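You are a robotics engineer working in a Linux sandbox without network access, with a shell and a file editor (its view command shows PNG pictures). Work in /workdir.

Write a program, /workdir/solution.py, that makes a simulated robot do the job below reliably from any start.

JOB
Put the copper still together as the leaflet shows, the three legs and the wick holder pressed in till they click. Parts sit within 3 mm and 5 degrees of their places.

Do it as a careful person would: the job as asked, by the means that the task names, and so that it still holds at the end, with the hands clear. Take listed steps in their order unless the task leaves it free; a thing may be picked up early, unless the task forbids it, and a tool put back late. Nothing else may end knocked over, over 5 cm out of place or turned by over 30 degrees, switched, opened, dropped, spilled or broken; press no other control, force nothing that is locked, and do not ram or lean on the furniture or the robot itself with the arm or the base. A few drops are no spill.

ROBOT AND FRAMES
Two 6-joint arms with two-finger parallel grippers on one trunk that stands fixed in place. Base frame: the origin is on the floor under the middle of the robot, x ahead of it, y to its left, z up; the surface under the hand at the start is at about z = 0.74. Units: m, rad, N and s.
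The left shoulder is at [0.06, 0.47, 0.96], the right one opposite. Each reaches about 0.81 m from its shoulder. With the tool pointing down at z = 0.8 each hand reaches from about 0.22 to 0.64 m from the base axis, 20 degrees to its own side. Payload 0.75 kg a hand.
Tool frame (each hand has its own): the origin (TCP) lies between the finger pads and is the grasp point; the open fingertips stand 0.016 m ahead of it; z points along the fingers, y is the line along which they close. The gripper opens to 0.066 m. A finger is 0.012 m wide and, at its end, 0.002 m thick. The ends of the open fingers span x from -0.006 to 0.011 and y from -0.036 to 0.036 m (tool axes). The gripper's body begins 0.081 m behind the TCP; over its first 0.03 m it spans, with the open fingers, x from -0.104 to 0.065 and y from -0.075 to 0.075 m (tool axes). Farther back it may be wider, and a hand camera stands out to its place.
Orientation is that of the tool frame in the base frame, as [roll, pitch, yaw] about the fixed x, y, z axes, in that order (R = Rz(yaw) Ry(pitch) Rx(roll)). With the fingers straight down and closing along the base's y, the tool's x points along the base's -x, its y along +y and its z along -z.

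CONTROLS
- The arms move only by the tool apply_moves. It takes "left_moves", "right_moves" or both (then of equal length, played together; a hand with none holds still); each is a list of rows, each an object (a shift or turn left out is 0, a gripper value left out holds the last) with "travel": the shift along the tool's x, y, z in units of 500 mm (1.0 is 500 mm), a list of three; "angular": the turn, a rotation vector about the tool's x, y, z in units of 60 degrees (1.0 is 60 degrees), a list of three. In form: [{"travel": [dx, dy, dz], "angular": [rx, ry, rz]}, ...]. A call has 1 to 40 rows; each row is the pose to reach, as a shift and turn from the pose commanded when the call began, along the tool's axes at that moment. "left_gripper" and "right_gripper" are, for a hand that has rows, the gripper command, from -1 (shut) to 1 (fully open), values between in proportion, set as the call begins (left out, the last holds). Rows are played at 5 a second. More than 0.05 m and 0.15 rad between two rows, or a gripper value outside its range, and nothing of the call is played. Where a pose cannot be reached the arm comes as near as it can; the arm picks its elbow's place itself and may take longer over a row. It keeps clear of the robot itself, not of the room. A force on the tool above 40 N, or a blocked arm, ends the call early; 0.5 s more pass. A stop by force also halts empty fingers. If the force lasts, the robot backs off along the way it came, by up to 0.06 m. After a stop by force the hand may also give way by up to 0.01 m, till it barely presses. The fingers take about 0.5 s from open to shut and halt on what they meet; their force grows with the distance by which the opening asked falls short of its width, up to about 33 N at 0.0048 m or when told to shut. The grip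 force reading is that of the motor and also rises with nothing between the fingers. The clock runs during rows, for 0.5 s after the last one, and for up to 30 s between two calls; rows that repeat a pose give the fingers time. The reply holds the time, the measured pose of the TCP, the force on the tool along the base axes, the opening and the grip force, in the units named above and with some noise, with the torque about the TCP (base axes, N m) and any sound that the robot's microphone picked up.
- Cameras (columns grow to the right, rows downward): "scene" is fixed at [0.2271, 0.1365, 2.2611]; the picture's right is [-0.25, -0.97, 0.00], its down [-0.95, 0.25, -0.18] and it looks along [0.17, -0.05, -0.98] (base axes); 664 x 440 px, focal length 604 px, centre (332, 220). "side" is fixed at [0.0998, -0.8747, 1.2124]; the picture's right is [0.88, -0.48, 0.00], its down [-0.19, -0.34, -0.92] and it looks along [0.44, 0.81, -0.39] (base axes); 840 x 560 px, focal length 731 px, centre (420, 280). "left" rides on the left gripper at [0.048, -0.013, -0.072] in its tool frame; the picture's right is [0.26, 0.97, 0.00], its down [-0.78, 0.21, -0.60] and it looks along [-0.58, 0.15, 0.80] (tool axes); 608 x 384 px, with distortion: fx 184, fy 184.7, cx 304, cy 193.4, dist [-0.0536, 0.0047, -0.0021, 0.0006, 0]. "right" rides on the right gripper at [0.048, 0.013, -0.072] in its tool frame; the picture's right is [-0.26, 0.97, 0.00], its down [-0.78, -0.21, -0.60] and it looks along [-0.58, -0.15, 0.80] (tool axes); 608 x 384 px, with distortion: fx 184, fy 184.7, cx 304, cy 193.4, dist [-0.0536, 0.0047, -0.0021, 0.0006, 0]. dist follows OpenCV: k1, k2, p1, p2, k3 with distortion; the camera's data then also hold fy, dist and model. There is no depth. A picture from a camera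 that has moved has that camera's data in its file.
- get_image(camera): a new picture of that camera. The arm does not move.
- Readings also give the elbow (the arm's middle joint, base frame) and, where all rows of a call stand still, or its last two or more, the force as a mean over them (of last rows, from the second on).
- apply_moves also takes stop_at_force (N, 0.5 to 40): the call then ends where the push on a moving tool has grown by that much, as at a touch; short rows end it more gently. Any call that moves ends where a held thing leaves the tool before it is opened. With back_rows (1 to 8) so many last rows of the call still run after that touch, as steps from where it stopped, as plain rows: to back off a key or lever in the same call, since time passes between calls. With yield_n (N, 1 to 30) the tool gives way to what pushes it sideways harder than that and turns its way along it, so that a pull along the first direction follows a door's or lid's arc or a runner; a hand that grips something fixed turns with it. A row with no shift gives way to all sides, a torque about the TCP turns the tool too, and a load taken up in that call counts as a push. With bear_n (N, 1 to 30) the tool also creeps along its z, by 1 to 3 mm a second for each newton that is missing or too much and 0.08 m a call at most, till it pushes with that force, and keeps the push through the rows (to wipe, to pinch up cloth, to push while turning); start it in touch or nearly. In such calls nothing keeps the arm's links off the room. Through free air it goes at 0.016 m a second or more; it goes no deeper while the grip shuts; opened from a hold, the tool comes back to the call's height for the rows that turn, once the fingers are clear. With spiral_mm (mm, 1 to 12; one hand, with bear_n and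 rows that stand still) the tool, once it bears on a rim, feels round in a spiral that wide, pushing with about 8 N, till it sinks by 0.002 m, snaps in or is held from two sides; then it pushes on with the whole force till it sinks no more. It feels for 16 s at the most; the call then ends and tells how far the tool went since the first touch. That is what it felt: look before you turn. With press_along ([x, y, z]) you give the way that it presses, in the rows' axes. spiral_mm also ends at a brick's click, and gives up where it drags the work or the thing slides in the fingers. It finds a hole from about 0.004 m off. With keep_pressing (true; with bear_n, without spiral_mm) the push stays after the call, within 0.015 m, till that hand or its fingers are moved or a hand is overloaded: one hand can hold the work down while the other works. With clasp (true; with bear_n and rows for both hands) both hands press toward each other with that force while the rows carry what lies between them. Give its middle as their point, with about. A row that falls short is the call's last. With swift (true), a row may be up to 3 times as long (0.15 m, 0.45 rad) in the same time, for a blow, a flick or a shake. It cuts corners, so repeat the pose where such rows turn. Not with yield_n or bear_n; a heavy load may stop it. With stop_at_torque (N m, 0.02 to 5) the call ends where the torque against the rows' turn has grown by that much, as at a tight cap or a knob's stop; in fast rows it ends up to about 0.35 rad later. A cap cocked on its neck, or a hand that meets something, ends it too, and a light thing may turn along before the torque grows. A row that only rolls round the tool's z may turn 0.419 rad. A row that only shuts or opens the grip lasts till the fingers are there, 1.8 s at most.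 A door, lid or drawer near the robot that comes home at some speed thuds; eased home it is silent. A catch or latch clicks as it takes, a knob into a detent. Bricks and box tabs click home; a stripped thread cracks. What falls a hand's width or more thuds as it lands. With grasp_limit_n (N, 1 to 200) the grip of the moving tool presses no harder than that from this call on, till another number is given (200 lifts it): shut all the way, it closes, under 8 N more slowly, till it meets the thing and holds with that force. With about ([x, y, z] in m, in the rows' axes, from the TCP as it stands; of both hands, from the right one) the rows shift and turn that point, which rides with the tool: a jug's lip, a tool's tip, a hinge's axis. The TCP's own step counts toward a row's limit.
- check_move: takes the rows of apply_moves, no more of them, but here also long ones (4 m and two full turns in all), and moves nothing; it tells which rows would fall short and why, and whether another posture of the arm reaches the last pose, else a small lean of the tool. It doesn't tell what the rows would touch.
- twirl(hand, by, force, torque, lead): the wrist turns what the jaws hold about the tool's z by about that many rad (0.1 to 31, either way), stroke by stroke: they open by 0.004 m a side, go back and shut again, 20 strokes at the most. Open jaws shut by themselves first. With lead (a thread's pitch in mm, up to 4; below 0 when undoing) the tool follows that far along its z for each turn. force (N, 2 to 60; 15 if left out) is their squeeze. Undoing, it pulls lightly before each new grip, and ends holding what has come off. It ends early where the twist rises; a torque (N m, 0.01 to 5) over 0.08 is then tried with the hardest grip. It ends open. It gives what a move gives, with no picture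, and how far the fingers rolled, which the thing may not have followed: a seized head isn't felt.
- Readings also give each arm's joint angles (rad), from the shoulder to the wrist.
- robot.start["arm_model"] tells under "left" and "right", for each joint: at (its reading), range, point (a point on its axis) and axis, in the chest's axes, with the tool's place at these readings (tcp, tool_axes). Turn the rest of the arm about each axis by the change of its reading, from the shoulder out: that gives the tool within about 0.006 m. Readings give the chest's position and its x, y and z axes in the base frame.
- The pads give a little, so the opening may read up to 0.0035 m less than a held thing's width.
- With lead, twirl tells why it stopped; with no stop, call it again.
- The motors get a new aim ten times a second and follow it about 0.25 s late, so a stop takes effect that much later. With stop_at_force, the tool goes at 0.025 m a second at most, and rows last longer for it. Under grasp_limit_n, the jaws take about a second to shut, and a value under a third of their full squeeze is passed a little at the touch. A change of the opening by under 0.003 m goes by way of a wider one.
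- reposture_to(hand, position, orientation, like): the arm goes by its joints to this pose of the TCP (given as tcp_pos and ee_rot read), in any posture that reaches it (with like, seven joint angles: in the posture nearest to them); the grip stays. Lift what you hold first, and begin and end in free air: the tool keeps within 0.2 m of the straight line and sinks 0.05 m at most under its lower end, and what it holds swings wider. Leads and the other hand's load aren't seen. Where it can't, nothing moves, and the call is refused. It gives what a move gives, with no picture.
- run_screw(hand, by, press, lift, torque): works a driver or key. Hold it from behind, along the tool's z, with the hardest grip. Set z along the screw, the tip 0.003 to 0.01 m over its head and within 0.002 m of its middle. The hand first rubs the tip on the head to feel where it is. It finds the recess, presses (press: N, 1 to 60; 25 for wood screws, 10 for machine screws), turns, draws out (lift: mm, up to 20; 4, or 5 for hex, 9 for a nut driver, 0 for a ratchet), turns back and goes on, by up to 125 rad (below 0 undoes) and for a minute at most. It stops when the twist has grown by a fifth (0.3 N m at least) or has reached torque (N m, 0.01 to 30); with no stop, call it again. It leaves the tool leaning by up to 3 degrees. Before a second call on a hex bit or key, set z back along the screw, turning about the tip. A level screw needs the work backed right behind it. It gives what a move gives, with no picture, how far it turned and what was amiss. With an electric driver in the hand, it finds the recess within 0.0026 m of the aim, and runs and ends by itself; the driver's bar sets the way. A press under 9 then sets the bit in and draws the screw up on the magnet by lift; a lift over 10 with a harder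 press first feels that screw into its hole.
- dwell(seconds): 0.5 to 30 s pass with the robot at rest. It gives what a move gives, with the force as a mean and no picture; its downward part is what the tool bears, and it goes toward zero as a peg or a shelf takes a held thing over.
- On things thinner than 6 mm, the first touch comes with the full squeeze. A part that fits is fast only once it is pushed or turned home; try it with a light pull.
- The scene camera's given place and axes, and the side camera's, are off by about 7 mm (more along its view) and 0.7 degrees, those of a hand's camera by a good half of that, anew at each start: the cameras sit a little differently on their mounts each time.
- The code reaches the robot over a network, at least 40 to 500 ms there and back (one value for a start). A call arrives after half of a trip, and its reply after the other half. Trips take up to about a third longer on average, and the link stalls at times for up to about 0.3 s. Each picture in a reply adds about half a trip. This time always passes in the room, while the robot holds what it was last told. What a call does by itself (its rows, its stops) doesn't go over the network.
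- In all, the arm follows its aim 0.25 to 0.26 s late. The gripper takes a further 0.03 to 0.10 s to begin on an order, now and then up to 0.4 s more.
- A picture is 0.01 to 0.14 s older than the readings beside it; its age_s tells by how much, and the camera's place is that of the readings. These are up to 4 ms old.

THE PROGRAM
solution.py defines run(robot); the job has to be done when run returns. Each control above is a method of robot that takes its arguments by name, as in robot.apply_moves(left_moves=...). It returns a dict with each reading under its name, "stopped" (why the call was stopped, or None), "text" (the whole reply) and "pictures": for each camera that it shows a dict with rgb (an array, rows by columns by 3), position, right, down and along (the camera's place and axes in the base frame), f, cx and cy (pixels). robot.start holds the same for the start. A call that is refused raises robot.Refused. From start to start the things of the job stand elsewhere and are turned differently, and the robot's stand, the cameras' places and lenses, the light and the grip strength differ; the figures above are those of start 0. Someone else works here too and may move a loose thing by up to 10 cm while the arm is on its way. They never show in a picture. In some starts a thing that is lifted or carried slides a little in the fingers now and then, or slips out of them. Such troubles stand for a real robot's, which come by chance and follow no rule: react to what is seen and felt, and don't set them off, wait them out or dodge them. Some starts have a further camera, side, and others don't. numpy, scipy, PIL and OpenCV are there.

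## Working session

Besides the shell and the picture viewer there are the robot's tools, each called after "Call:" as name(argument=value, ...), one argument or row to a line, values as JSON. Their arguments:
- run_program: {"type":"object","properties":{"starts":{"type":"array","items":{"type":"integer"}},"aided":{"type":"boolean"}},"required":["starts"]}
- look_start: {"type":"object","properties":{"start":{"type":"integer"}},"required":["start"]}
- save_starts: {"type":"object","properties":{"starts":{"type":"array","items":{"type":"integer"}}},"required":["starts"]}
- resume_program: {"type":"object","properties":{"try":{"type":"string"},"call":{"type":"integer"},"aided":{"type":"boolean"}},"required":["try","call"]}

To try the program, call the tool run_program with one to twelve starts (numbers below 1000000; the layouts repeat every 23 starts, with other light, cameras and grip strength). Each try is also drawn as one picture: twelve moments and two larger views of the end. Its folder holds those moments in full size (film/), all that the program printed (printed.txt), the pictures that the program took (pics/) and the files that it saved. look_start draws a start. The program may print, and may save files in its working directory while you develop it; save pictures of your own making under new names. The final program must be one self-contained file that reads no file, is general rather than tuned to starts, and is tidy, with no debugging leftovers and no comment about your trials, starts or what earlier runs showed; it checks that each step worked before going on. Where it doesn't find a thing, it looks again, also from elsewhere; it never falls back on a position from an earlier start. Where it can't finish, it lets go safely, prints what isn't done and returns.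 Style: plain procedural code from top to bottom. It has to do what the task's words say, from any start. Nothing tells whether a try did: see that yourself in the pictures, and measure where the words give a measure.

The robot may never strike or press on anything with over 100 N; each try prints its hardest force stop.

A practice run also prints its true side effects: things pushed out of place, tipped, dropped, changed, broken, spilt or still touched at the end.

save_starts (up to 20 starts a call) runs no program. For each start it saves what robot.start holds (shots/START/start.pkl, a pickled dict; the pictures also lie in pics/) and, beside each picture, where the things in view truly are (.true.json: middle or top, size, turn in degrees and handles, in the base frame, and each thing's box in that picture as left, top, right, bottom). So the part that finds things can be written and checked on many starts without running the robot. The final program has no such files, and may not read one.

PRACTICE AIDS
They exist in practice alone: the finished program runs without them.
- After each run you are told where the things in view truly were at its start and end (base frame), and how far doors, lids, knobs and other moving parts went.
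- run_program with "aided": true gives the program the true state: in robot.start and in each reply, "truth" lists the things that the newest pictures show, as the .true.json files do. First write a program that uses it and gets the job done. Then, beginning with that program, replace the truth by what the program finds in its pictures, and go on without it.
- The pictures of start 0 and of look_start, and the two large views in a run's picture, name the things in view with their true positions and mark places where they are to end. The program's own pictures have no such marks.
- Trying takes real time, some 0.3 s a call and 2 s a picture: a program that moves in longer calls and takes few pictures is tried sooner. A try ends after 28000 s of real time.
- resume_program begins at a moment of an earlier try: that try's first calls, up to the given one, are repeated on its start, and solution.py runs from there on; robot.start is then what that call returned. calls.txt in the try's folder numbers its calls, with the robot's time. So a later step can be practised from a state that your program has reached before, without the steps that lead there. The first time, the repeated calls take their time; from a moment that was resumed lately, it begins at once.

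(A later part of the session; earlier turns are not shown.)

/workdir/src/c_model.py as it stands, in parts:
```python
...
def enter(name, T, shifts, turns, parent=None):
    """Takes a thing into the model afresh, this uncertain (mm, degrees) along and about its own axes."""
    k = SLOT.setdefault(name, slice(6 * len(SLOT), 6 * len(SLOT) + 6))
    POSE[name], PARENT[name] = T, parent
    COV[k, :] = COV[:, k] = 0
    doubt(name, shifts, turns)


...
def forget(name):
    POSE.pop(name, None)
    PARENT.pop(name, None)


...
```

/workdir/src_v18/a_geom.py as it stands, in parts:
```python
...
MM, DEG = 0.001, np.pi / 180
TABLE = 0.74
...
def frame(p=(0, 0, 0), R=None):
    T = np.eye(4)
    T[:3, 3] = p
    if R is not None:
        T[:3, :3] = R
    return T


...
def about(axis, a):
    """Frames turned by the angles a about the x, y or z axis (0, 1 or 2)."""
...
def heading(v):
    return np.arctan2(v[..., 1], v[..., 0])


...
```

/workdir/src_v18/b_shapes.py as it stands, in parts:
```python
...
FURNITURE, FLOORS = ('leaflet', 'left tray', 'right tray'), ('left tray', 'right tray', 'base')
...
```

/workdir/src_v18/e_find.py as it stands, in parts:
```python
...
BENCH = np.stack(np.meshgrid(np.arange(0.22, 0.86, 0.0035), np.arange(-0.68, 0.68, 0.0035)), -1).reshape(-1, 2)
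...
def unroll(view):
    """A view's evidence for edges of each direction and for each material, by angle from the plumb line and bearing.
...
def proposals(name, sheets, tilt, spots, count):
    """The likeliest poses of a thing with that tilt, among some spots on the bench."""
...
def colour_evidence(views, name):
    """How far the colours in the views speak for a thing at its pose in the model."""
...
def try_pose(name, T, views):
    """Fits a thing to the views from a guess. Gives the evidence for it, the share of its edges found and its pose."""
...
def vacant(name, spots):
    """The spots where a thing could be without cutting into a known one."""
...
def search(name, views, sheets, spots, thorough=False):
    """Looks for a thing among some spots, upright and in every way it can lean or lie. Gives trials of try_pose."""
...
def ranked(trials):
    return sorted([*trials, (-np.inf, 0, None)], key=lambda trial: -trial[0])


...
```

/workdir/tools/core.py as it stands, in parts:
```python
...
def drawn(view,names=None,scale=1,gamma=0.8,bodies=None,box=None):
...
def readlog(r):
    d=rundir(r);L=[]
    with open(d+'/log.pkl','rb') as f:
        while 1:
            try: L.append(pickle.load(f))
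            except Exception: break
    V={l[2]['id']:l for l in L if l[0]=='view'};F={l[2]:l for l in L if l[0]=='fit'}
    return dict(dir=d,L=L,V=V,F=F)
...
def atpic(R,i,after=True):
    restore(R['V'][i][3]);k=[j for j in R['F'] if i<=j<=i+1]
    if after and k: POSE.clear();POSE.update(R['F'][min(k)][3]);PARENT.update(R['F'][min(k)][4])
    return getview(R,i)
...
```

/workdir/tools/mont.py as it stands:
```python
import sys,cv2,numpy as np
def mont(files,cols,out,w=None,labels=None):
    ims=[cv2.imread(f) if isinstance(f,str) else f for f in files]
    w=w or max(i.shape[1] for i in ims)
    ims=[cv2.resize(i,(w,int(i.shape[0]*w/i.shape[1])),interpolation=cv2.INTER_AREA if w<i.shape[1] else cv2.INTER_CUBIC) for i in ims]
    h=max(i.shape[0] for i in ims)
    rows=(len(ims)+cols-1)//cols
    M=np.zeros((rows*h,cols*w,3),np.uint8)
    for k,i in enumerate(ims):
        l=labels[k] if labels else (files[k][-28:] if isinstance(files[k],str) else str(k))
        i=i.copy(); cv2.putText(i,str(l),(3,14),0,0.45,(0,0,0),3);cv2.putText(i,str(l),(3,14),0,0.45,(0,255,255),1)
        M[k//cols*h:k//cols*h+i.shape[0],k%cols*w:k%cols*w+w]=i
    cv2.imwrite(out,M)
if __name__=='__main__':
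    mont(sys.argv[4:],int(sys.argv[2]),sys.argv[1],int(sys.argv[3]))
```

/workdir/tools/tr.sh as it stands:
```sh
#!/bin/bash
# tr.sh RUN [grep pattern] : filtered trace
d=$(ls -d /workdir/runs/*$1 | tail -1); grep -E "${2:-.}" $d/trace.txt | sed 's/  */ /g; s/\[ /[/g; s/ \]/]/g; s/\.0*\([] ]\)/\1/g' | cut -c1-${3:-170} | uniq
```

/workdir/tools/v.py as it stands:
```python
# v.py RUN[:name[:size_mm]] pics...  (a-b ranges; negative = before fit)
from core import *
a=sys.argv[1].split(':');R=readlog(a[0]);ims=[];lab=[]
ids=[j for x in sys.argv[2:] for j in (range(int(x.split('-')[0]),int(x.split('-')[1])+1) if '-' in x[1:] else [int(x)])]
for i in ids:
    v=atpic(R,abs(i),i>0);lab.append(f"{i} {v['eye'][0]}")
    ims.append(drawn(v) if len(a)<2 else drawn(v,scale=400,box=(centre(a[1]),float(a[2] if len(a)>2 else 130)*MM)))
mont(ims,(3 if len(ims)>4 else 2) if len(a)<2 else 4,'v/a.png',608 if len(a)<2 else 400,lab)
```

```bash
cd /workdir; cat src/d_fit.py; cat tools/core.py tools/devtail.py
```

```text
# ---------------------------------------------------------------- pictures

def camera_pose(picture):
    u, _, vt = np.linalg.svd(np.array([picture['right'], picture['down'], picture['along']], float).T)
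    return frame(picture['position'], u @ vt)


def colour_bins(rgb):
    """The cell of each colour in a grid of two hues and brightness."""
    r, g, b = np.moveaxis(np.log(np.float32(rgb) + 12), -1, 0)
    cells = np.arcsinh(2.4 * (r - g)) / 0.12 + 8.5, np.arcsinh(2.1 * (g - b)) / 0.15 + 5.5, g / 0.3 - 7.8
    return np.ravel_multi_index([c.astype(np.int16) for c in cells], COLOUR_GRID, mode='clip').astype(np.int16)


def colour_shares(bins, blur, weights=None):
    counts = np.bincount(bins.ravel(), weights, np.prod(COLOUR_GRID)).reshape(COLOUR_GRID)
    return gaussian_filter(counts / (counts.sum() + 1e-9), blur).ravel()


COLOUR_GRID, FAINT = (28, 22, 12), 20
SHADES = np.array([colour_shares(colour_bins([list(bytes.fromhex(c)) for c in SWATCHES[stuff].split()]), 1) for stuff in SWATCHES])


def make_view(camera, picture):
    return dict(eye=camera + ' eye', joints=dict(JOINTS), opening=dict(OPENING), rgb=np.asarray(picture['rgb'], np.uint8),
                f=np.array([picture['f'], picture.get('fy', picture['f'])]), c=np.array([picture['cx'], picture['cy']]) - 0.5,
                dist=np.array(picture.get('dist', np.zeros(5)), float), size=np.array(np.shape(picture['rgb'])[1::-1]))


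def posed(view):
    """The view with its tones, and its camera where the model now has it."""
    if 'tones' not in view:
        mix = np.array([[1 / 3, 1 / 3, 1 / 3], [1.3, -1.3, 0], [0, 0.8, -0.8]])
        view['tones'] = cv2.GaussianBlur(cv2.transform(view['rgb'].astype(np.float32), mix), (0, 0), 0.6)
    return dict(view, T=world(view['eye'], view['joints']))


def project(view, P):
    P = apply(inv(view['T']), P)
    depth = np.maximum(P[..., 2], 1e-3)
    x, y = P[..., 0] / depth, P[..., 1] / depth
    k1, k2, p1, p2, k3 = view['dist']
    r = np.minimum(x * x + y * y, 9)
    grow = 1 + r * (k1 + r * (k2 + r * k3))
    return np.stack([x * grow + 2 * p1 * x * y + p2 * (r + 2 * x * x),
                     y * grow + p1 * (r + 2 * y * y) + 2 * p2 * x * y], -1) * view['f'] + view['c']


def inside(view, uv, margin=3):
    return np.all((uv > margin) & (uv < view['size'] - 1 - margin), axis=-1)


def sample(image, uv):
    uv, how = uv.astype(np.float32), cv2.INTER_LINEAR if image.ndim == 3 else cv2.INTER_NEAREST
    return cv2.remap(image, uv[..., 0], uv[..., 1], how, borderMode=cv2.BORDER_REPLICATE)


def edges_of(body, eye, spacing):
    """A body's creases and outlines as seen from an eye: points, and the way across the edge at each."""
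    solids, T = body
    points, tangents = [np.zeros((0, 3))], [np.zeros((0, 3))]
    for solid in solids:
        if solid['drawn']:
            S = T @ solid['place']
            p, t, _ = outline(solid, apply(inv(S), eye), spacing * max(np.linalg.norm(apply(T, solid['middle']) - eye), 0.06))
            points.append(apply(S, p))
            tangents.append(t @ S[:3, :3].T)
    P = np.vstack(points)
    side = cross(unit(P - eye), np.vstack(tangents))
    keep = np.linalg.norm(side, axis=1) > 0.25
    return P[keep], unit(side[keep])


def unhidden(bodies, eye, P, side, owner, pixel):
    """Which edge points an eye really sees, with pixels that wide (rad)."""
    ray, far = unit(P - eye), np.linalg.norm(P - eye, axis=1)
    rays = unit(np.vstack([ray - 0.8 * pixel * side, ray + 0.8 * pixel * side]))
    depth, _, which = (a.reshape(2, -1) for a in cast(bodies, eye, rays))
    slack = 0.3 * MM + far * pixel
    return (depth.max(0) > far - slack) & np.any(which == owner, 0) & ~np.any((which != owner) & (depth < far - 3 * slack), 0)


def edges_in(view, bodies, names, spacing):
    """The edges of the named bodies that a view should show: points, pixels, normals in the picture and owners."""
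    eye, pixel, order = view['T'][:3, 3], 1 / view['f'][0], list(bodies)
    found = [edges_of(bodies[name], eye, spacing * pixel) for name in names]
    owner = np.repeat([order.index(name) for name in names], [len(P) for P, _ in found])
    P, side = (np.vstack(a) for a in zip(*found))
    uv = project(view, P)
    keep = np.flatnonzero(inside(view, uv) & (unit(P - eye) @ view['T'][:3, 2] > 0.3))
    keep = keep[unhidden(bodies.values(), eye, P[keep], side[keep], owner[keep], pixel)]
    P, uv = P[keep], uv[keep]
    along = unit(project(view, P + 1e-4 * cross(side[keep], unit(P - eye))) - uv)
    return P, uv, along[:, ::-1] * [-1, 1], np.array(order)[owner[keep]]


def edge_peaks(view, uv, normal, width):
    """Across each edge sample, the places and strengths of the picture's edges."""
    step = 0.5 if width < 7 else 1.0
    offsets = np.arange(-width - 2 * step, width + 2.1 * step, step)
    normal = normal[:, None]
    line = uv[:, None] + offsets[:, None] * normal
    before, on, after = (sample(view['tones'], line + k * normal[..., ::-1] * [-1, 1]) for k in (-1.2, 0, 1.2))
    mean = (before + on + after) / 3
    across = np.sum((mean[:, 2:] - mean[:, :-2]) ** 2, -1) / (2 * step) ** 2
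    skew = np.sum((after - before)[:, 1:-1] ** 2, -1) / 2.4 ** 2
    g = np.sqrt(across)
    a, b, c = g[:, :-2], g[:, 1:-1], g[:, 2:]
    strength = np.where((b > a) & (b >= c), (across / (across + 6 * skew + FAINT))[:, 1:-1], 0)
    place = offsets[2:-2] + step * np.clip((c - a) / (2 * (2 * b - a - c) + 1e-6), -0.5, 0.5)
    best = np.argsort(-strength, 1)[:, :5]
    return np.take_along_axis(place, best, 1), np.take_along_axis(strength, best, 1)


def in_sight(view, bodies, name):
    """Whether a body may be in a view, and large enough there to be of use."""
    if name not in SOLIDS:
        return view['eye'].split()[0] == name.split()[0]
    to = apply(bodies[name][1], MIDDLE[name]) - view['T'][:3, 3]
    far = np.linalg.norm(to)
    half = np.arctan(np.linalg.norm(view['size'] / view['f']) / 2) + 0.1
    return SIZE[name] / far * view['f'][0] > 5 and angle(to, view['T'][:3, 2]) < half + np.arcsin(min(1, SIZE[name] / far))


def fit(views, names, widths=(6, 3), x=None):
    """Finds the errors of the model that lay the named bodies' edges on the edges in the pictures. Changes nothing."""
    x = np.zeros(len(COV)) if x is None else x
    kept, result = dict(POSE), dict(x=0 * x, score=-np.inf, count={}, match={}, pairs=[])
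    for width in widths:
        correct(x)
        pairs, rows, twists, peaks = [], [], [], []
        for view in map(posed, views):
            bodies = scenery(view)
            seen = [name for name in names if in_sight(view, bodies, name)]
            if not seen:
                continue
            P, uv, normal, owner = edges_in(view, bodies, seen, 2.5 if width < 7 else 4)
            if len(P) == 0:
                continue
            slope = np.stack([np.sum((project(view, P + 1e-5 * e) - uv) * normal, 1) for e in np.eye(3)], 1) * 1e5
            place, strength = edge_peaks(view, uv, normal, width)
            eye = basis(view['eye'], view['joints'])
            for name in np.unique(owner):
                k = owner == name
                pairs.append((str(name), view['eye'], int(k.sum())))
                rows.append(np.c_[slope[k], cross(P[k], slope[k])])
                twists.append(basis(name if name in SOLIDS else name.split()[0], view['joints']) - eye)
                peaks.append((place[k], strength[k]))
        POSE.update(kept)
        if not pairs:
            return result
        counts = np.array([count for _, _, count in pairs])
        first, pair = np.cumsum(counts) - counts, np.repeat(np.arange(len(pairs)), counts)
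        G, B = np.vstack(rows), np.vstack(twists)
        place, strength = (np.vstack(a) for a in zip(*peaks))
        S, before = B @ COV @ B.T, B @ x
        place = place + np.sum(G * before.reshape(-1, 6)[pair], 1)[:, None]
        # Neighbouring samples err together, so each body counts as only so many of them.
        worth = (1 / (4 + counts / 30))[pair]
        y = before
        for sigma in np.geomspace(width / 2.2, max(0.55, width / 6), 8):
            like = strength * np.exp(-0.5 * ((place - np.sum(G * y.reshape(-1, 6)[pair], 1)[:, None]) / sigma) ** 2)
            share = like / (like.sum(1, keepdims=True) + 0.15) * (worth / sigma ** 2)[:, None]
            H = block_diag(*np.add.reduceat(G[:, :, None] * (G * share.sum(1)[:, None])[:, None], first))
            g = np.add.reduceat(G * np.sum(share * place, 1)[:, None], first).ravel()
            pull = np.linalg.solve(np.eye(len(S)) + H @ S, g)
            y = y + 1.3 * (S @ pull - y)
        x = COV @ B.T @ pull
    hit = np.max(strength * np.exp(-0.5 * ((place - np.sum(G * (S @ pull).reshape(-1, 6)[pair], 1)[:, None]) / 0.8) ** 2), 1)
    owner = np.array([name for name, _, _ in pairs])[pair]
    return dict(x=x, B=B, S=S, H=H, g=g, pairs=pairs, hits=np.add.reduceat(hit, first) / counts,
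                count={str(name): int(np.sum(owner == name)) for name in np.unique(owner)},
                match={str(name): float(hit[owner == name].mean()) for name in np.unique(owner)},
                score=float(np.sum(worth * np.log((hit + 0.15) / 0.35)) - pull @ S @ pull / 2))


def best_fit(views, names, tries, widths):
    """The best of several fits, begun at errors drawn from the model's own uncertainty."""
    values, vectors = np.linalg.eigh(COV)
    draws = np.random.default_rng(0).normal(size=(tries, len(COV))) * np.sqrt(np.maximum(values, 0)) @ vectors.T
    draws[0] = 0
    return max((fit(views, names, widths, x) for x in draws), key=lambda result: result['score'])


def accept(result, least=0.25):
    """Takes a fit into the model, leaving out the bodies whose edges were not found."""
    if result['pairs']:
        use = np.repeat([hit > least and count > 7 for hit, (_, _, count) in zip(result['hits'], result['pairs'])], 6)
        H, gain = result['H'] * use, COV @ result['B'].T
        solve = np.linalg.inv(np.eye(len(H)) + H @ result['S'])
        correct(gain @ solve @ (result['g'] * use))
        COV[:] -= gain @ solve @ H @ gain.T
        COV[:] = (COV + COV.T) / 2
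    return result
import sys,pickle,json,glob,time,os
sys.path[:0]=['/workdir/tools']
import ctypes;_c=ctypes.CDLL(None);_c.mallopt(-3,1<<25);_c.mallopt(-1,1<<28)
from geo import pics,load
from mont import mont
for f in sorted(glob.glob('/workdir/src/[a-h]_*.py')): exec(compile(open(f).read(),f,'exec'))
np.set_printoptions(precision=2,suppress=True,linewidth=170)
from scipy.spatial.transform import Rotation
FULL={'still base':'base','spirit burner':'burner','pot ring':'ring','copper pot':'pot','herb grid':'grid','herb column':'column','onion head':'onion head','catch bottle':'bottle','porcelain funnel':'funnel','cooler bracket':'bracket','cooling pot':'cooling pot','cooling coil':'coil','swan neck pipe':'pipe','thermometer':'thermometer','wick holder':'wick holder','stand leg':'first leg'}
def true_pose(t):
    n=FULL[t['name']];T=frame(t['centre'],rot(Z*np.radians(t['yaw'])))
    return T@frame([0,-0.0135 if n=='bracket' else 0,-t['size'][2]/2])
def drawn(view,names=None,scale=1,gamma=0.8,bodies=None,box=None):
    v=posed(view);B=bodies or scenery(v);names=[n for n in (names or things()) if n in B and (n not in SOLIDS or in_sight(v,B,n))]
    im=(255*(v['rgb'][...,::-1]/255)**gamma).astype(np.uint8);o=np.zeros(2)
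    if box is not None:
        c,size=box;u=project(v,c);r=max(12,size/2/np.linalg.norm(c-v['T'][:3,3])*v['f'][0]/max(0.5,unit(c-v['T'][:3,3])@v['T'][:3,2]));n=scale;s=n/(2*r);f=-1 if v['T'][2,1]>0 else 1
        M=np.array([[s*f,0,n/2-s*f*u[0]],[0,s*f,n/2-s*f*u[1]]]);sz=(n,n)
    else: M=np.array([[scale,0,(scale-1)/2],[0,scale,(scale-1)/2]],float);sz=tuple((v['size']*scale).astype(int))
    im=cv2.warpAffine(im,M,sz,flags=cv2.INTER_CUBIC)
    if names:
        for u in edges_in(v,B,names,3)[1]@M[:,:2].T+M[:,2]: cv2.circle(im,(int(u[0]*16),int(u[1]*16)),14,(255,60,0),-1,cv2.LINE_AA,4)
    return im
MOUNT={'left':frame([.0483,-.0128,-.0727],rot([-.5437,-.4187,1.2642])),'right':frame([.0482,.0129,-.0724],rot([-.4481,-.5824,1.7593]))}
def boot(r):
    POSE.clear();PARENT.clear();SLOT.clear();COV[:]=0
    for h in HANDS:
        enter(h+' root',SHOULDER[h],(5,2,1.5),(0.3,0.6,0.1));enter(h+' joints',np.zeros(6),(12,8,8),(1.8,1.5,2.2),h+' root')
        enter(h+' flange',EYE,1,0.4,h+' joints');enter(h,EYE,0.35,0.08,h+' flange');enter(h+' eye',MOUNT[h],(3,3,4.5),0.3,h)
    setr(r)
def setr(r):
    for h in HANDS:
        JOINTS[h]=joints_for(inv(SHOULDER[h])@frame(r[h+'_tcp_pos'],Rotation.from_euler('xyz',r[h+'_ee_rot']).as_matrix()));OPENING[h]=r[h+'_opening']
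def logview(p):
    setr(p['r'])
    if p['cam'] in HANDS: JOINTS[p['cam']]=joints_for(inv(SHOULDER[p['cam']])@camera_pose(p)@inv(MOUNT[p['cam']]))
    return make_view(p['cam'],p)
def sd(name,rel=None,point=None):
    B=basis(name)-basis(rel);c=centre(name) if point is None and name in SOLIDS else (world(name)[:3,3] if point is None else point)
    B=adjoint(frame(-c))@B;return np.sqrt(np.diag(B@COV@B.T))*([1000]*3+[57.3]*3)
def short(d): return ' '.join(f"{k[:7]}:{v:.2f}" for k,v in d.items())
def trace(*a): print(*a)
def rundir(r): return sorted(glob.glob(f'/workdir/runs/{r}' if '_' in r else f'/workdir/runs/*_start{r}'))[-1]
def readlog(r):
    d=rundir(r);L=[]
    with open(d+'/log.pkl','rb') as f:
        while 1:
            try: L.append(pickle.load(f))
            except Exception: break
    V={l[2]['id']:l for l in L if l[0]=='view'};F={l[2]:l for l in L if l[0]=='fit'}
    return dict(dir=d,L=L,V=V,F=F)
def restore(st):
    for k in ('POSE','PARENT','SLOT','JOINTS','OPENING','AIM','BIAS','MISSES'): globals()[k].clear();globals()[k].update(st.get(k,{}))
    n=len(st['COV']);COV[:]=0;COV[:n,:n]=st['COV']
def getview(R,i): return dict(R['V'][i][2],rgb=np.ascontiguousarray(cv2.imread(f"{R['dir']}/v{i:03d}.png")[...,::-1]))
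def atpic(R,i,after=True):
    restore(R['V'][i][3]);k=[j for j in R['F'] if i<=j<=i+1]
    if after and k: POSE.clear();POSE.update(R['F'][min(k)][3]);PARENT.update(R['F'][min(k)][4])
    return getview(R,i)
def atstep(r,name,k=0):
    R=readlog(r);l=[l for l in R['L'] if l[0]=='step' and l[2]==name][k];restore(l[3]);DONE.clear();DONE.update(l[3].get('DONE',()));return R,l


# ---- DEV
import ctypes, pickle, time, os, sys, traceback
_c = ctypes.CDLL(None); _c.mallopt(-3, 1 << 25); _c.mallopt(-1, 1 << 26)
cv2.setNumThreads(1)
np.set_printoptions(precision=1, suppress=True, linewidth=200)
DEV = dict(n=0, pic=0, t0=time.time(), clock=0, truth=None)
def trace(*a):
    with open('trace.txt', 'a') as f: print(f"[{DEV['n']} p{DEV['pic']} {DEV['clock']:.0f}s]", *[round(x, 2) if isinstance(x, float) else x for x in a], file=f)
def dump(*item):
    with open('log.pkl', 'ab') as f: pickle.dump(item, f)
def state():
    return dict(POSE=dict(POSE), PARENT=dict(PARENT), SLOT=dict(SLOT), COV=COV[:6 * len(SLOT), :6 * len(SLOT)].copy(), JOINTS=dict(JOINTS), OPENING=dict(OPENING), AIM=dict(AIM), MISSES=dict(MISSES), BIAS=dict(BIAS), USUAL=dict(USUAL), READ=dict(READ), CLICKED=set(CLICKED), DONE=set(DONE))
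class Spy:
    def __init__(s, r): s.r = r; s.start = r.start; s.Refused = r.Refused
    def __getattr__(s, k):
        def f(**a):
            g = getattr(s.r, k)(**a); DEV['n'] += 1; DEV['clock'] = g.get('clock', DEV['clock']); DEV['truth'] = g.get('truth') or DEV['truth']
            if k == 'get_image' and 'heard' in g['text']: trace('REPLY pic', [l for l in g['text'].split('\n') if 'heard' in l])
            if k != 'get_image':
                dump('call', DEV['n'], k, a, {x: y for x, y in g.items() if x != 'pictures'})
                extra = [l for l in g['text'].split('\n') if not l.startswith(('left_', 'right_', 'clock', 'chest', 'left joints', 'right joints', 'stops so far'))]
                if extra or g['stopped']: trace('REPLY', extra)
            return g
        return f
_snap, _accept, _follow, _run, _advance = snap, accept, follow, run, advance
def advance(robot, name):
    dump('step', DEV['n'], name, state(), DEV['pic'], DEV['clock']); return _advance(robot, name)
def resumed(robot):
    if robot.start.get('clock', 0) < 1: return False
    st, n = pickle.load(open('/workdir/resume.pkl', 'rb')); DEV['n'] = n
    for k, v in st.items():
        if k == 'COV': COV[:len(v), :len(v)] = v
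        else: globals()[k].update(v)
    note(robot.start); return True
def snap(robot, camera):
    v = _snap(robot, camera); DEV['pic'] += 1; v['id'] = DEV['pic']
    cv2.imwrite(f"v{v['id']:03d}.png", v['rgb'][..., ::-1], [cv2.IMWRITE_PNG_COMPRESSION, 1])
    dump('view', DEV['n'], {k: x for k, x in v.items() if k != 'rgb'}, state(), DEV['truth']); return v
def accept(result, *a, **k):
    r = _accept(result, *a, **k); dump('fit', DEV['n'], DEV['pic'], dict(POSE), dict(PARENT), r['match'], r['count']); return r
def follow(robot, hand, postures, *a, **k):
    q0, a0 = JOINTS[hand], AIM[hand] - JOINTS[hand]; r = _follow(robot, hand, postures, *a, **k)
    dump('follow', DEV['n'], hand, q0, a0, np.array(postures), JOINTS[hand], a, k); return r
def run(robot):
    try: (assemble(Spy(robot)), finish(Spy(robot))) if resumed(robot) else _run(Spy(robot))
    except BaseException: print(traceback.format_exc()[-900:])
    dump('end', DEV['n'], state())
    import resource; print(f"calls {DEV['n']} pics {DEV['pic']} cpu {time.process_time():.0f} wall {time.time() - DEV['t0']:.0f} mem {resource.getrusage(0).ru_maxrss >> 10}")
```

```bash
cd /workdir/tools; export OPENBLAS_NUM_THREADS=1; python3 v.py 019_start56 1 2 3 4 5 7 8 10 12; ls ../v/a.png v/a.png 2>&1
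```

```text
ls: cannot access 'v/a.png': No such file or directory
../v/a.png
```

View /workdir/v/a.png

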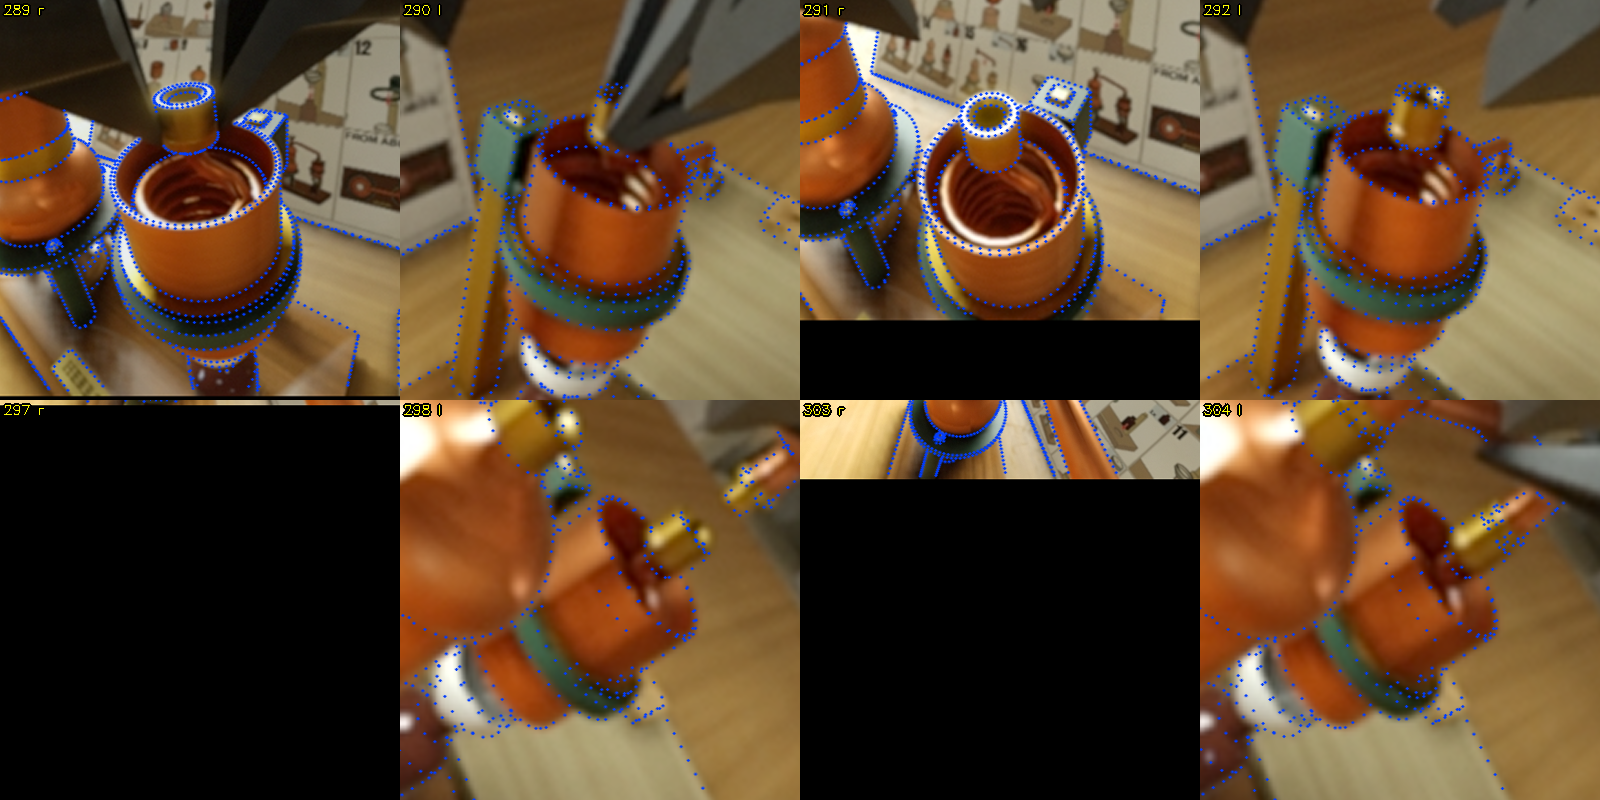

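```bash
cd /workdir; export OPENBLAS_NUM_THREADS=1; python3 tools/v.py 019_start56 1 2 3 4 5 7 8 10 12; ls -la v/a.png
```

```text
-rw-r--r-- 1 agent agent 3072139 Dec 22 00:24 v/a.png
```

View /workdir/v/a.png

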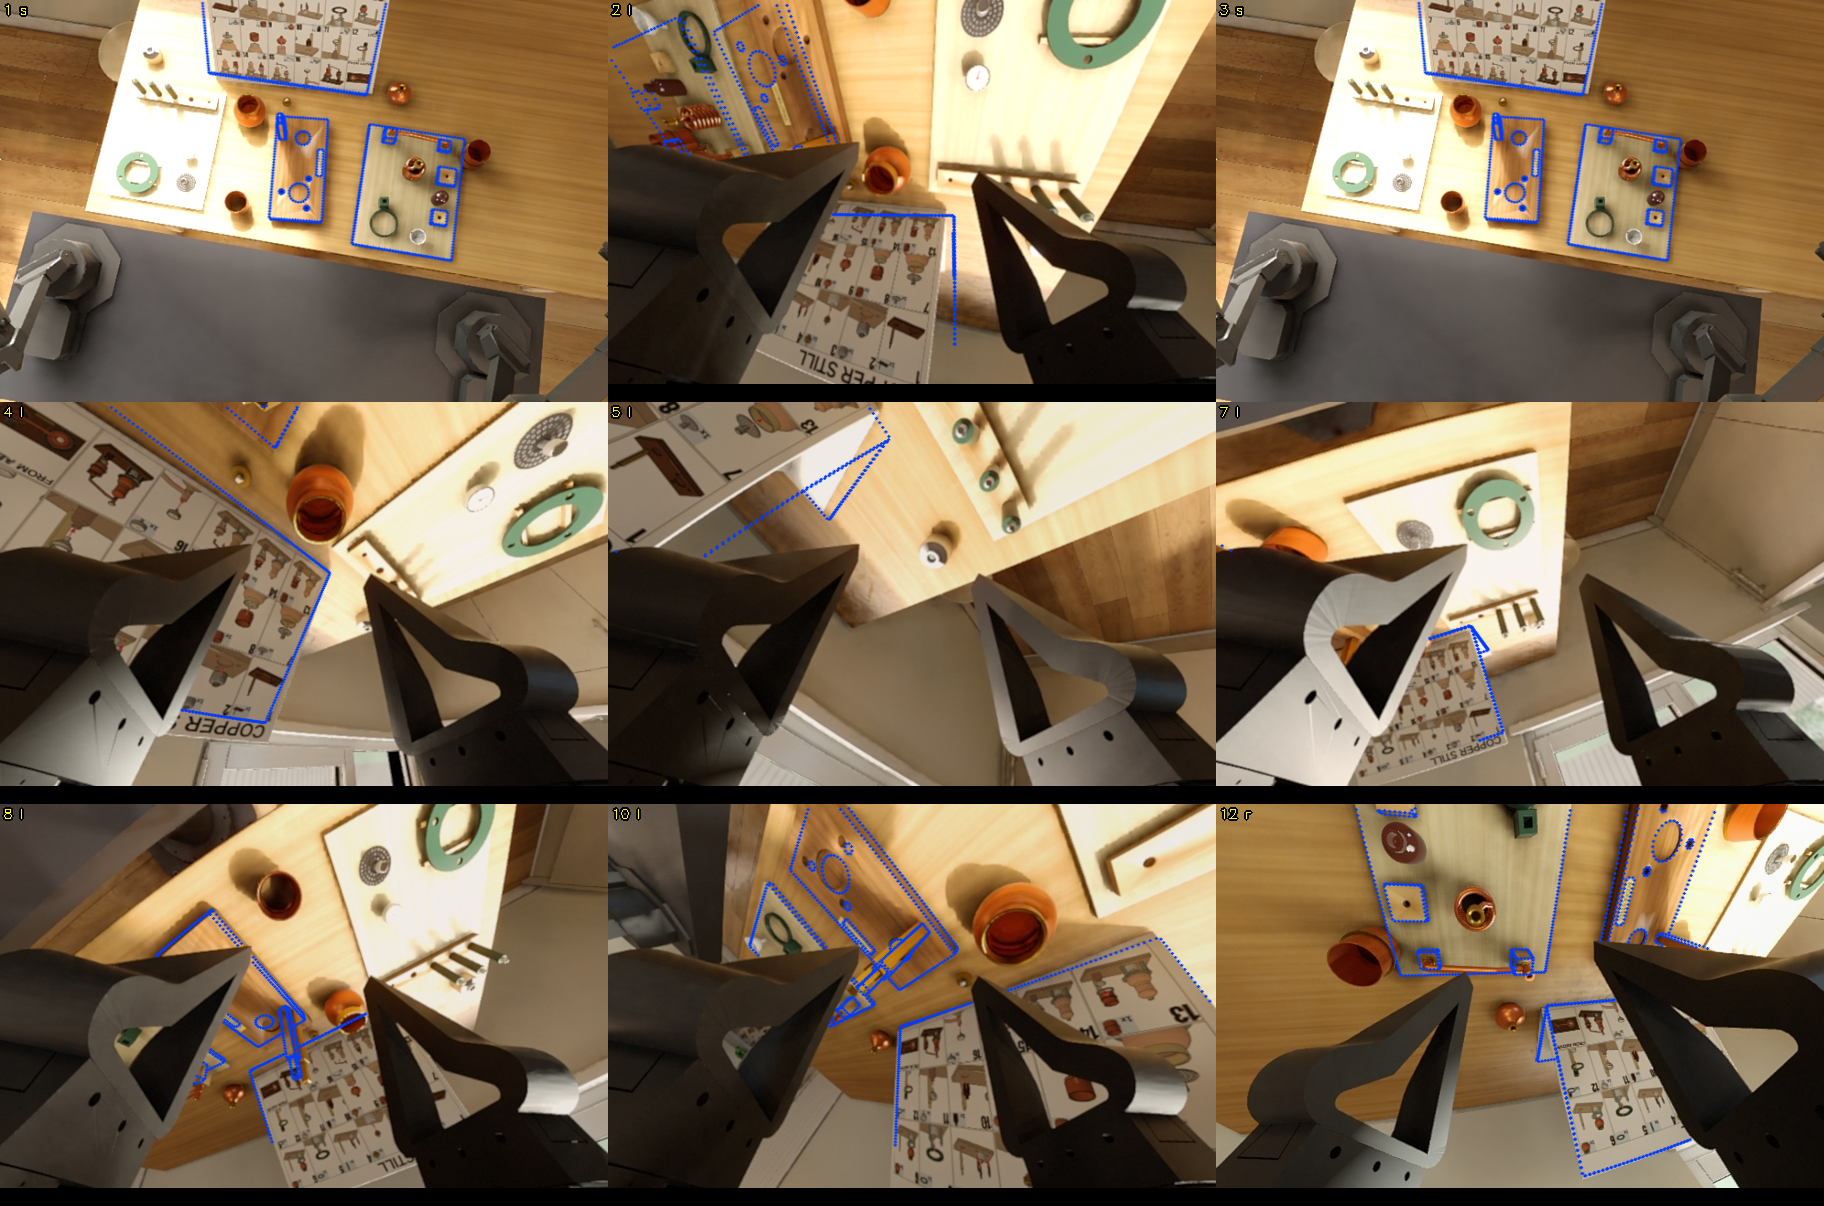

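```bash
cd /workdir; export OPENBLAS_NUM_THREADS=1; cat > tools/s1.py <<'E'
from core import *
R=readlog(sys.argv[1]);v=atpic(R,1,False)
views=[v];sheets=[unroll(v)]
for name in ('base',*FURNITURE):
    tr=ranked(search(name,views,sheets,BENCH))
    print(name,[(round(e,1),round(m,2),(T[:2,3]*1000).round().tolist(),round(heading(T[:3,0])/DEG)) for e,m,T in tr[:-1]])
    if tr[0][0]>4: enter(name,tr[0][2],(4,4,0.2),(0.05,0.05,1.5))
    if name=='leaflet':
        print('props',[(round(s,1),(T[:2,3]*1000).round().tolist(),round(heading(T[:3,0])/DEG)) for s,T in proposals('left tray',sheets,0,vacant('left tray',BENCH),7)])
        for dx in (0,):
            T=frame([0.415,0.356,TABLE])@about(2,-90*DEG)
            e,m,T=try_pose('left tray',T,views);print('guess',e,m,T[:3,3]);enter('left tray',T,1,1);print(colour_evidence(views,'left tray'))
            cv2.imwrite('v/a.png',drawn(v,scale=2,gamma=2.0)[:600,:900]);forget('left tray')
print(v['rgb'][130:200:10,130:210:15].reshape(-1,3).tolist())
E
python3 tools/s1.py 019_start56
```

```text
base [(np.float64(18.1), 0.69, [410.0, -4.0], 7), (np.float64(7.4), 0.46, [388.0, -12.0], 6)]
leaflet [(np.float64(21.1), 0.55, [636.0, 70.0], -88), (np.float64(18.4), 0.67, [632.0, 51.0], -85), (np.float64(18.2), 0.41, [613.0, 66.0], -89), (np.float64(14.3), 0.3, [682.0, 73.0], -95), (np.float64(13.1), 0.26, [661.0, 70.0], -97), (np.float64(4.3), 0.15, [595.0, 3.0], -67), (np.float64(-3.3), 0.13, [566.0, -64.0], -40)]
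props [(4.6, [710.0, 632.0], -90), (4.0, [728.0, 643.0], -84), (3.5, [752.0, 636.0], -90), (3.3, [728.0, 674.0], -115), (2.7, [542.0, 636.0], -93), (2.0, [745.0, 657.0], -78), (1.5, [721.0, 594.0], -118)]
guess 0.8851290112537793 0.5062376498410008 [0.42 0.36 0.74]
-7.447455708972358
left tray [(np.float64(2.2), 0.29, [710.0, 632.0], -89), (np.float64(2.0), 0.3, [753.0, 636.0], -89), (np.float64(-1.2), 0.27, [727.0, 643.0], -87), (np.float64(-4.9), 0.25, [541.0, 635.0], -91), (np.float64(-8.3), 0.1, [727.0, 675.0], -115)]
right tray [(np.float64(20.1), 0.71, [404.0, -292.0], -89), (np.float64(11.1), 0.52, [375.0, -295.0], -89), (np.float64(9.0), 0.47, [353.0, -292.0], -89)]
[[255, 255, 253], [254, 255, 255], [255, 254, 254], [255, 255, 254], [255, 255, 255], [254, 254, 255], [255, 254, 254], [254, 255, 255], [255, 255, 255], [255, 255, 255], [255, 255, 255], [255, 255, 255], [255, 255, 253], [255, 255, 255], [255, 255, 255], [255, 255, 255], [255, 255, 255], [255, 255, 255], [255, 255, 254], [253, 254, 254], [255, 255, 255], [255, 255, 255], [255, 255, 255], [255, 255, 255], [254, 255, 254], [174, 214, 166], [175, 211, 162], [255, 255, 255], [255, 255, 255], [255, 254, 254], [183, 214, 168], [213, 179, 119], [255, 253, 210], [255, 255, 250], [255, 254, 255], [233, 210, 154], [181, 222, 173], [255, 255, 255], [255, 255, 254], [237, 216, 176], [255, 255, 255], [180, 172, 163]]
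```

View /workdir/v/a.png

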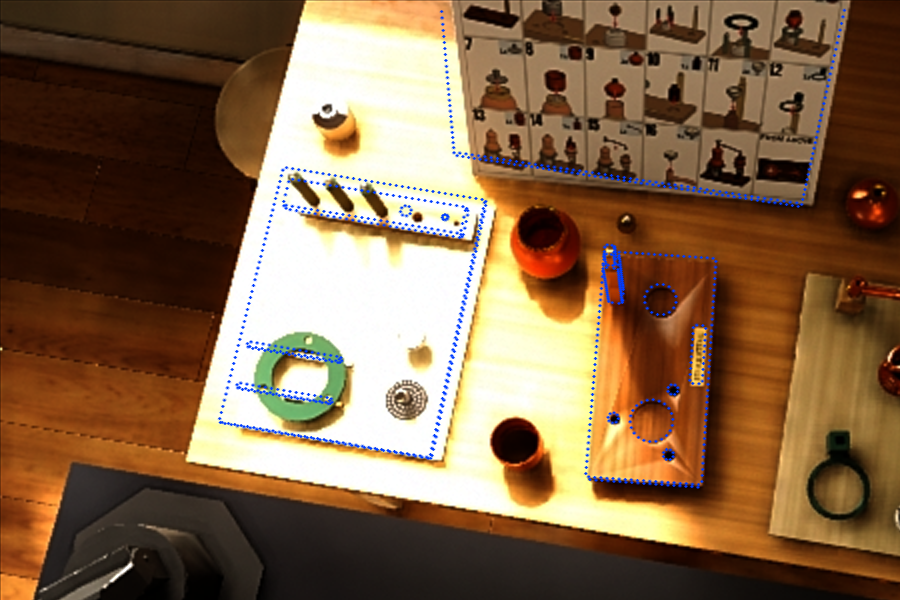

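```bash
cd /workdir; tools/tr.sh 019_start62 "." 190 | awk '/STEP bracket/{f=1} f' | head -120
```

```text
[568 p256 1165s] STEP bracket
[568 p256 1165s] plan bracket right -5.15 False
[571 p257 1177s] pick bracket 0.74 [-35.9 1.5 33.1 -5.6 6.1 1.1]
[573 p258 1180s] pick bracket 0.69 [-16.5 0.6 15.7 1.8 -1 -6.4]
[575 p259 1182s] pick bracket 0.59 [-0.2 0 0.4 1.3 3.7 -1.7]
[577 p259 1185s] shut 21.1 33.1
[579 p260 1188s] lifted 21.1 0.66 [0.4 0.1 -0.2 -5.1 9.6 -1.9]
[584 p262 1204s] check 0.64 0.65 0.65 [-1.3 0.3 51.3 -24.2 -3.8 -0.5]
[587 p264 1209s] check 0.62 0.66 0.66 [0.3 -0 37.6 -7.2 6 -1.1]
[588 p264 1212s] down [0.8 1.7 32.9 3 -1.9 -0.7] [4.2 21.3 15.6 -3.5 -9.2 10.7] [1.1, 0.9, 3]
[589 p264 1214s] down [0.2 0.8 29.7 8.6 -7.6 3.1] [0.5 22.7 12 4.9 -9.5 9.9] [3.7, 5.7, 7.7]
[590 p264 1215s] down [0 -0 19.9 3.8 4.3 4.2] [-1.6 30.3 -7.6 2.3 7.7 -1.7] [5.2, 6.1, 2.9]
[591 p264 1217s] down [0.1 -0.1 14.1 8 4.6 3.7] [0.3 36.3 -6.8 2.6 3.5 -0.3] [-2.1, -3.4, 2.3]
[592 p264 1219s] down [-0.1 -0.1 13.7 7.8 9.4 2] [-1.1 38.8 -17.9 6.1 11 -5.7] [-1.3, -1.1, 2.8]
[593 p264 1220s] down [0.2 0.1 13.4 7.9 5.9 4.3] [0.1 38.1 -16.2 5.8 10.3 -3.8] [-3.7, -3.8, 1]
[595 p266 1220s] check 0.62 0.66 0.66 [0.2 0.1 13.2 11 2.4 1.5]
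[596 p266 1223s] push 5 [11.2, 9.7, 6] [0.8 34 10.1 13.8 9.7 -2.3]
[598 p268 1223s] check 0.61 0.65 0.65 [0.4 -0.1 10.9 8.2 0.1 4.3]
[601 p270 1226s] check 0.61 0.67 0.67 [0.7 -0.3 10.7 1.5 -1.1 10.8]
[602 p270 1229s] down [-0 -0.1 9.6 3.2 2.8 -2.2] [1.1 31 -2.4 -4.7 -5.8 6.3] [-9.6, -9.2, 0]
[603 p270 1230s] down [0.2 -0.1 7.1 5.3 3.7 -3.2] [-2.1 31.2 1.3 1.1 -5.4 -2] [-1.1, 2.5, 3.2]
[604 p270 1232s] down [0.2 -0.1 6.4 3.2 3.5 -3.2] [-2 32.2 1.5 -0.8 -10.5 2.1] [-0.4, 0.4, 3]
[605 p270 1233s] down [-0.1 0 4.5 5.3 3.7 -3.1] [-1.9 30.8 3.2 -0 -7.2 -0.3] [-1.1, -0.1, 2.6]
[607 p272 1233s] check 0.6 0.68 0.68 [-0.1 -0.1 4.2 5.4 3.3 -0.2]
[608 p272 1236s] push 5 [3.9, 2.7, 4.5] [0.3 35.7 9.7 14.9 6.7 -3.2]
[610 p274 1236s] check 0.62 0.63 0.63 [0.2 -0.3 2.8 2.5 0.1 1.3]
[613 p276 1239s] check 0.61 0.66 0.66 [0.3 -0.5 4.2 -9.4 -4.6 -0.4]
[614 p276 1242s] down [-1.1 -0.1 2 2.5 3.7 2.8] [-2.1 -17.9 8.7 -6.3 -5.1 8.3] [10.5, 14.2, -0.5]
[615 p276 1244s] down [-1 -0.1 0.9 5.4 7.4 -0.4] [-2.8 28.9 0.5 0.7 2.6 -4.3] [2.6, 5.4, 2.6]
[616 p276 1245s] down [-1 -0.2 0.6 5.6 5.3 -0.6] [-3.6 27.9 -8 7.3 5.8 -10.3] [-6.2, -4.1, 1]
[618 p278 1245s] check 0.61 0.63 0.63 [-0 0.1 0.5 8.2 10.2 -0.3]
[623 p280 1251s] check 0.7 0.6 0.6 [-0.4 0.3 0.1 12.5 4.3 -0.3]
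[623 p280 1251s] PLACED bracket 0.47 0.73 0.76 [79.6 -3.7 140.7] [79.6 -3.7 140.7]
[623 p280 1251s] STEP cooling pot
[623 p280 1251s] plan cooling pot right -2.27 False
[626 p281 1265s] pick cooling pot 0.61 [28.5 -2.6 45.1 14.2 -0.9 -11.1]
[628 p282 1268s] pick cooling pot 0.68 [14.6 1.1 21.7 -3.3 -0.5 -2.7]
[630 p283 1270s] pick cooling pot 0.7 [1.3 -1.7 0.9 1.2 3.5 -4.9]
[632 p284 1272s] pick cooling pot 0.69 [0.5 -0.3 -0.1 1.3 1.7 0.6]
[634 p284 1276s] shut 57.5 33.1
[636 p285 1279s] lifted 57.5 0.69 [-0.2 0.1 -0.3 2.2 -10.3 -1.4]
[637 p285 1283s] REPLY ['stopped in row 11 (right hand): the held thing left the tool; the commanded pose is now the measured one']
[641 p286 1298s] examine cooling pot 15.96 [579 -344.4 774.3] 1
[647 p289 1314s] recognise cooling pot 69 0.66
[647 p289 1314s] STEP cooling pot
[647 p289 1314s] plan cooling pot right -10.23 False
[650 p290 1337s] pick cooling pot 0.59 [10.3 4.5 50.7 -1.6 8.4 -7.9]
[652 p291 1340s] pick cooling pot 0.57 [2.6 -0.6 22.7 2.2 0.1 3.2]
[654 p292 1343s] pick cooling pot 0.52 [-0.7 0 -0.7 2.3 -2.6 3.5]
[656 p292 1346s] shut 57 32.8
[657 p292 1349s] REPLY ['stopped in row 9 (right hand): the held thing left the tool; the commanded pose is now the measured one']
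[661 p293 1361s] examine cooling pot 14.62 [659.2 -337.8 829.2] 1
[667 p296 1378s] recognise cooling pot 50 0.53
[667 p296 1378s] STEP cooling pot
[667 p296 1378s] plan cooling pot right -11.28 [-49.6 85.9 13.1 39 -15.3 76.7]
[670 p297 1397s] pick cooling pot 0.63 [-22 4.2 48.5 -18.6 8.9 -12.1]
[672 p298 1400s] pick cooling pot 0.6 [-10.5 -1 23.6 -0.3 -0.4 -6.2]
[674 p299 1402s] wider cooling pot 0.49 0.54 4.1
[674 p299 1402s] pick cooling pot 0.49 [0.8 -1.4 -2.3 8.8 2.6 0.2]
[676 p300 1405s] pick cooling pot 0.52 [-0.7 0.2 0.1 -1.9 -1.3 5.4]
[678 p300 1408s] shut 59 33.6
[680 p301 1411s] lifted 59 0.67 [0.8 -0.6 0.3 26.9 18.1 26.9]
[688 p304 1428s] down [0.5 1.5 0.6 0.3 -4.7 -0] [-2.2 22.7 -7.6 2.4 -3.7 -11.4] [-6.9, -4.3, 1.7]
[689 p304 1430s] down [-0.1 1.2 0.7 -4.9 -2.2 0] [-1.1 26 -7.5 -5.1 -4 -6.8] [-8.3, -5.3, 4.8]
[690 p304 1431s] down [-0.2 1.1 0.7 -4.9 -2.9 0] [1.3 26.2 -7.1 -6.9 -7.3 -4.7] [-5.9, -4.9, 5.7]
[694 p305 1436s] wider cooling pot 0.2 0.65 18.37
[694 p305 1436s] review pipe 5
[696 p306 1443s] wider pipe 0.12 0.24 3.61
[698 p307 1449s] wider pipe 0.19 0.22 0.91
[700 p308 1457s] examine pipe 13.81 [760.4 -300.4 749.1] 1
[706 p311 1478s] recognise pipe 64 0.5
[706 p311 1478s] STEP cooling pot
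[706 p311 1478s] plan cooling pot right -3.06 False
[709 p312 1489s] wider cooling pot 0.5 0.5 1.1
[709 p312 1489s] pick cooling pot 0.5 [-35.5 0 29.6 -0.9 -35.1 8.9]
[711 p313 1493s] pick cooling pot 0.49 [-17.7 -0.1 15.8 -6 3.3 1.8]
[713 p314 1495s] pick cooling pot 0.47 [-0.5 -0.3 -1.9 -2.7 -0.9 3.7]
[715 p315 1497s] pick cooling pot 0.46 [-1.3 -1.3 -0.8 5.3 -5.4 0.1]
[717 p316 1499s] pick cooling pot 0.48 [0.3 0.7 -1 -3.8 2 0]
[719 p316 1502s] shut 57.7 32.9
[721 p317 1505s] lifted 57.7 0.54 [0.2 0.4 -0.6 -2.3 1.5 2.4]
[725 p319 1522s] wider cooling pot 0.46 0.43 -1.92
[725 p319 1522s] check 0.46 0.64 0.68 [-1.2 1 62.4 6.1 0.2 -0]
[728 p321 1528s] check 0.45 0.65 0.67 [-1 -0.6 52 1.9 -2 0]
[729 p321 1530s] down [0 -0.5 45.4 1.5 -3.1 0] [3.3 18.7 9.9 -8.2 -6.6 5.1] [1.8, 1.4, 1.5]
[730 p321 1532s] down [-0.6 -0.4 38.7 -0.9 1.2 -0] [1.5 19.7 7 5.6 -6.8 -6.7] [1.2, 1.7, 2.1]
[731 p321 1534s] down [0.5 -1.2 35.1 -9.5 -2.2 0] [0.9 29.9 9.6 -5.7 -7.3 9.2] [-0.3, -0.3, 5.5]
[732 p321 1536s] down [0.5 0.2 25.2 -4.7 -1.2 -0] [-3 24 0.1 5.4 1.4 -5.3] [2.5, 1.9, 2.4]
[733 p321 1537s] down [0.8 -0 16.4 -2 -4.1 0] [-2.6 23.8 5.4 -5.5 -3.8 2.7] [-0.8, 0.7, 1.9]
[734 p321 1539s] down [1.2 0.2 7.6 -4.4 -4 -0] [-2.7 25 2 2 -0.6 -4.8] [-0.9, 2.2, 3]
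[735 p321 1540s] down [1.8 -0.3 5.4 -7.2 -5.4 0] [-4.2 28 2.9 -2 -2.2 -0] [-2.9, 1.1, 6.1]
[736 p321 1542s] down [2.2 -0.8 5.3 -10.9 -7.6 0] [-4.9 30.9 2.9 1.8 -1.6 -6.9] [-4.9, -1.6, 6.4]
[737 p321 1543s] down [2.5 -0.4 5.2 -9.3 -5.2 0] [-5 30.8 -0.4 -0.3 2.1 0] [-8.8, -6.0, 4.7]
[739 p323 1543s] check 0.44 0.62 0.6 [0.1 1.1 4.5 5.9 2.5 -0]
[740 p323 1546s] push 5 [0.2, -0.2, 5.7] [-3 32.8 9.8 20.9 4.7 -10]
[742 p325 1546s] check 0.44 0.65 0.61 [-0.3 1.4 3.2 3 5.3 0]
[745 p327 1549s] check 0.47 0.6 0.6 [0.1 1.2 3.6 4 0.6 -0]
[746 p327 1552s] down [0.4 0.6 3.5 -0.1 1.5 -0] [-4.5 28.6 10.5 -8.8 -19.1 8.2] [-7.2, -3.5, 5.6]
[747 p327 1554s] down [0.5 0.5 3.4 -1.4 2.6 -0] [-4.6 28.6 9.4 -10.6 -15.9 13.7] [-4.8, -2.3, 5.8]
[749 p329 1554s] check 0.47 0.62 0.61 [0 0.6 3.2 2.2 3.6 0]
[750 p329 1557s] push 5 [0.4, -0.2, 7.9] [-0.5 34.3 10.4 14.4 11.1 -6.4]
[752 p331 1557s] check 0.47 0.6 0.6 [-0.2 0.4 2.6 -7.8 9.3 0]
[755 p333 1560s] check 0.47 0.62 0.59 [0.2 1.1 3.5 -1.2 2 0]
[756 p333 1563s] down [2 -0.8 3.4 -11.5 -4.9 -0] [-5.3 28.6 2.8 8.9 0.6 -10.1] [-4.2, -0.5, 6]
[757 p333 1565s] down [2.1 -0.6 3.4 -8.3 -4.1 -0] [-4.6 28.1 -2.8 2.8 4.2 -3] [-8.1, -5.0, 3]
[759 p335 1565s] check 0.46 0.6 0.61 [0.3 0.5 3.4 2.3 0.7 -0]
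[760 p335 1568s] push 5 [1.3, 2.4, 9.4] [0.5 32.9 15 5.9 9.3 3.6]
[762 p337 1568s] check 0.48 0.64 0.59 [-0 0.2 3 -3 4.3 0]
[767 p339 1574s] check 0.49 0.64 0.64 [-0.3 -0.3 2.1 3.8 10.5 0]
[767 p339 1574s] PLACED cooling pot 0.45 2.14 0.64 [79.4 -3.3 106.5] [0.2 0.4 -34.2]
[767 p339 1574s] STEP coil
[767 p339 1574s] plan coil right -1.95 False
[770 p340 1584s] pick coil 0.7 [33.5 0.4 45.6 7.3 13.1 -1.5]
[772 p341 1588s] pick coil 0.69 [12 -0.6 21.8 4.1 1.7 -0.4]
[774 p342 1590s] pick coil 0.64 [-0.3 0 0.9 0.4 2.4 3.7]
[776 p342 1593s] shut 18.2 32.8
[778 p343 1596s] lifted 18.2 0.63 [-0.6 0 -0.3 0.7 14.4 -0.4]
[782 p345 1610s] wider coil 0.52 0.52 -0.55
[782 p345 1610s] check 0.52 0.51 0.61 [2 -0.3 84.7 -0.7 -12 -0]
[785 p347 1616s] check 0.54 0.54 0.59 [0.5 2.6 72.8 7.5 -4.1 0]
```

```bash
cd /workdir; export OPENBLAS_NUM_THREADS=1; python3 tools/v.py "019_start62:cooling pot:170" 289 290 292 296 297 300 301 304 305 312 317 339
```

```text
(no output)
```

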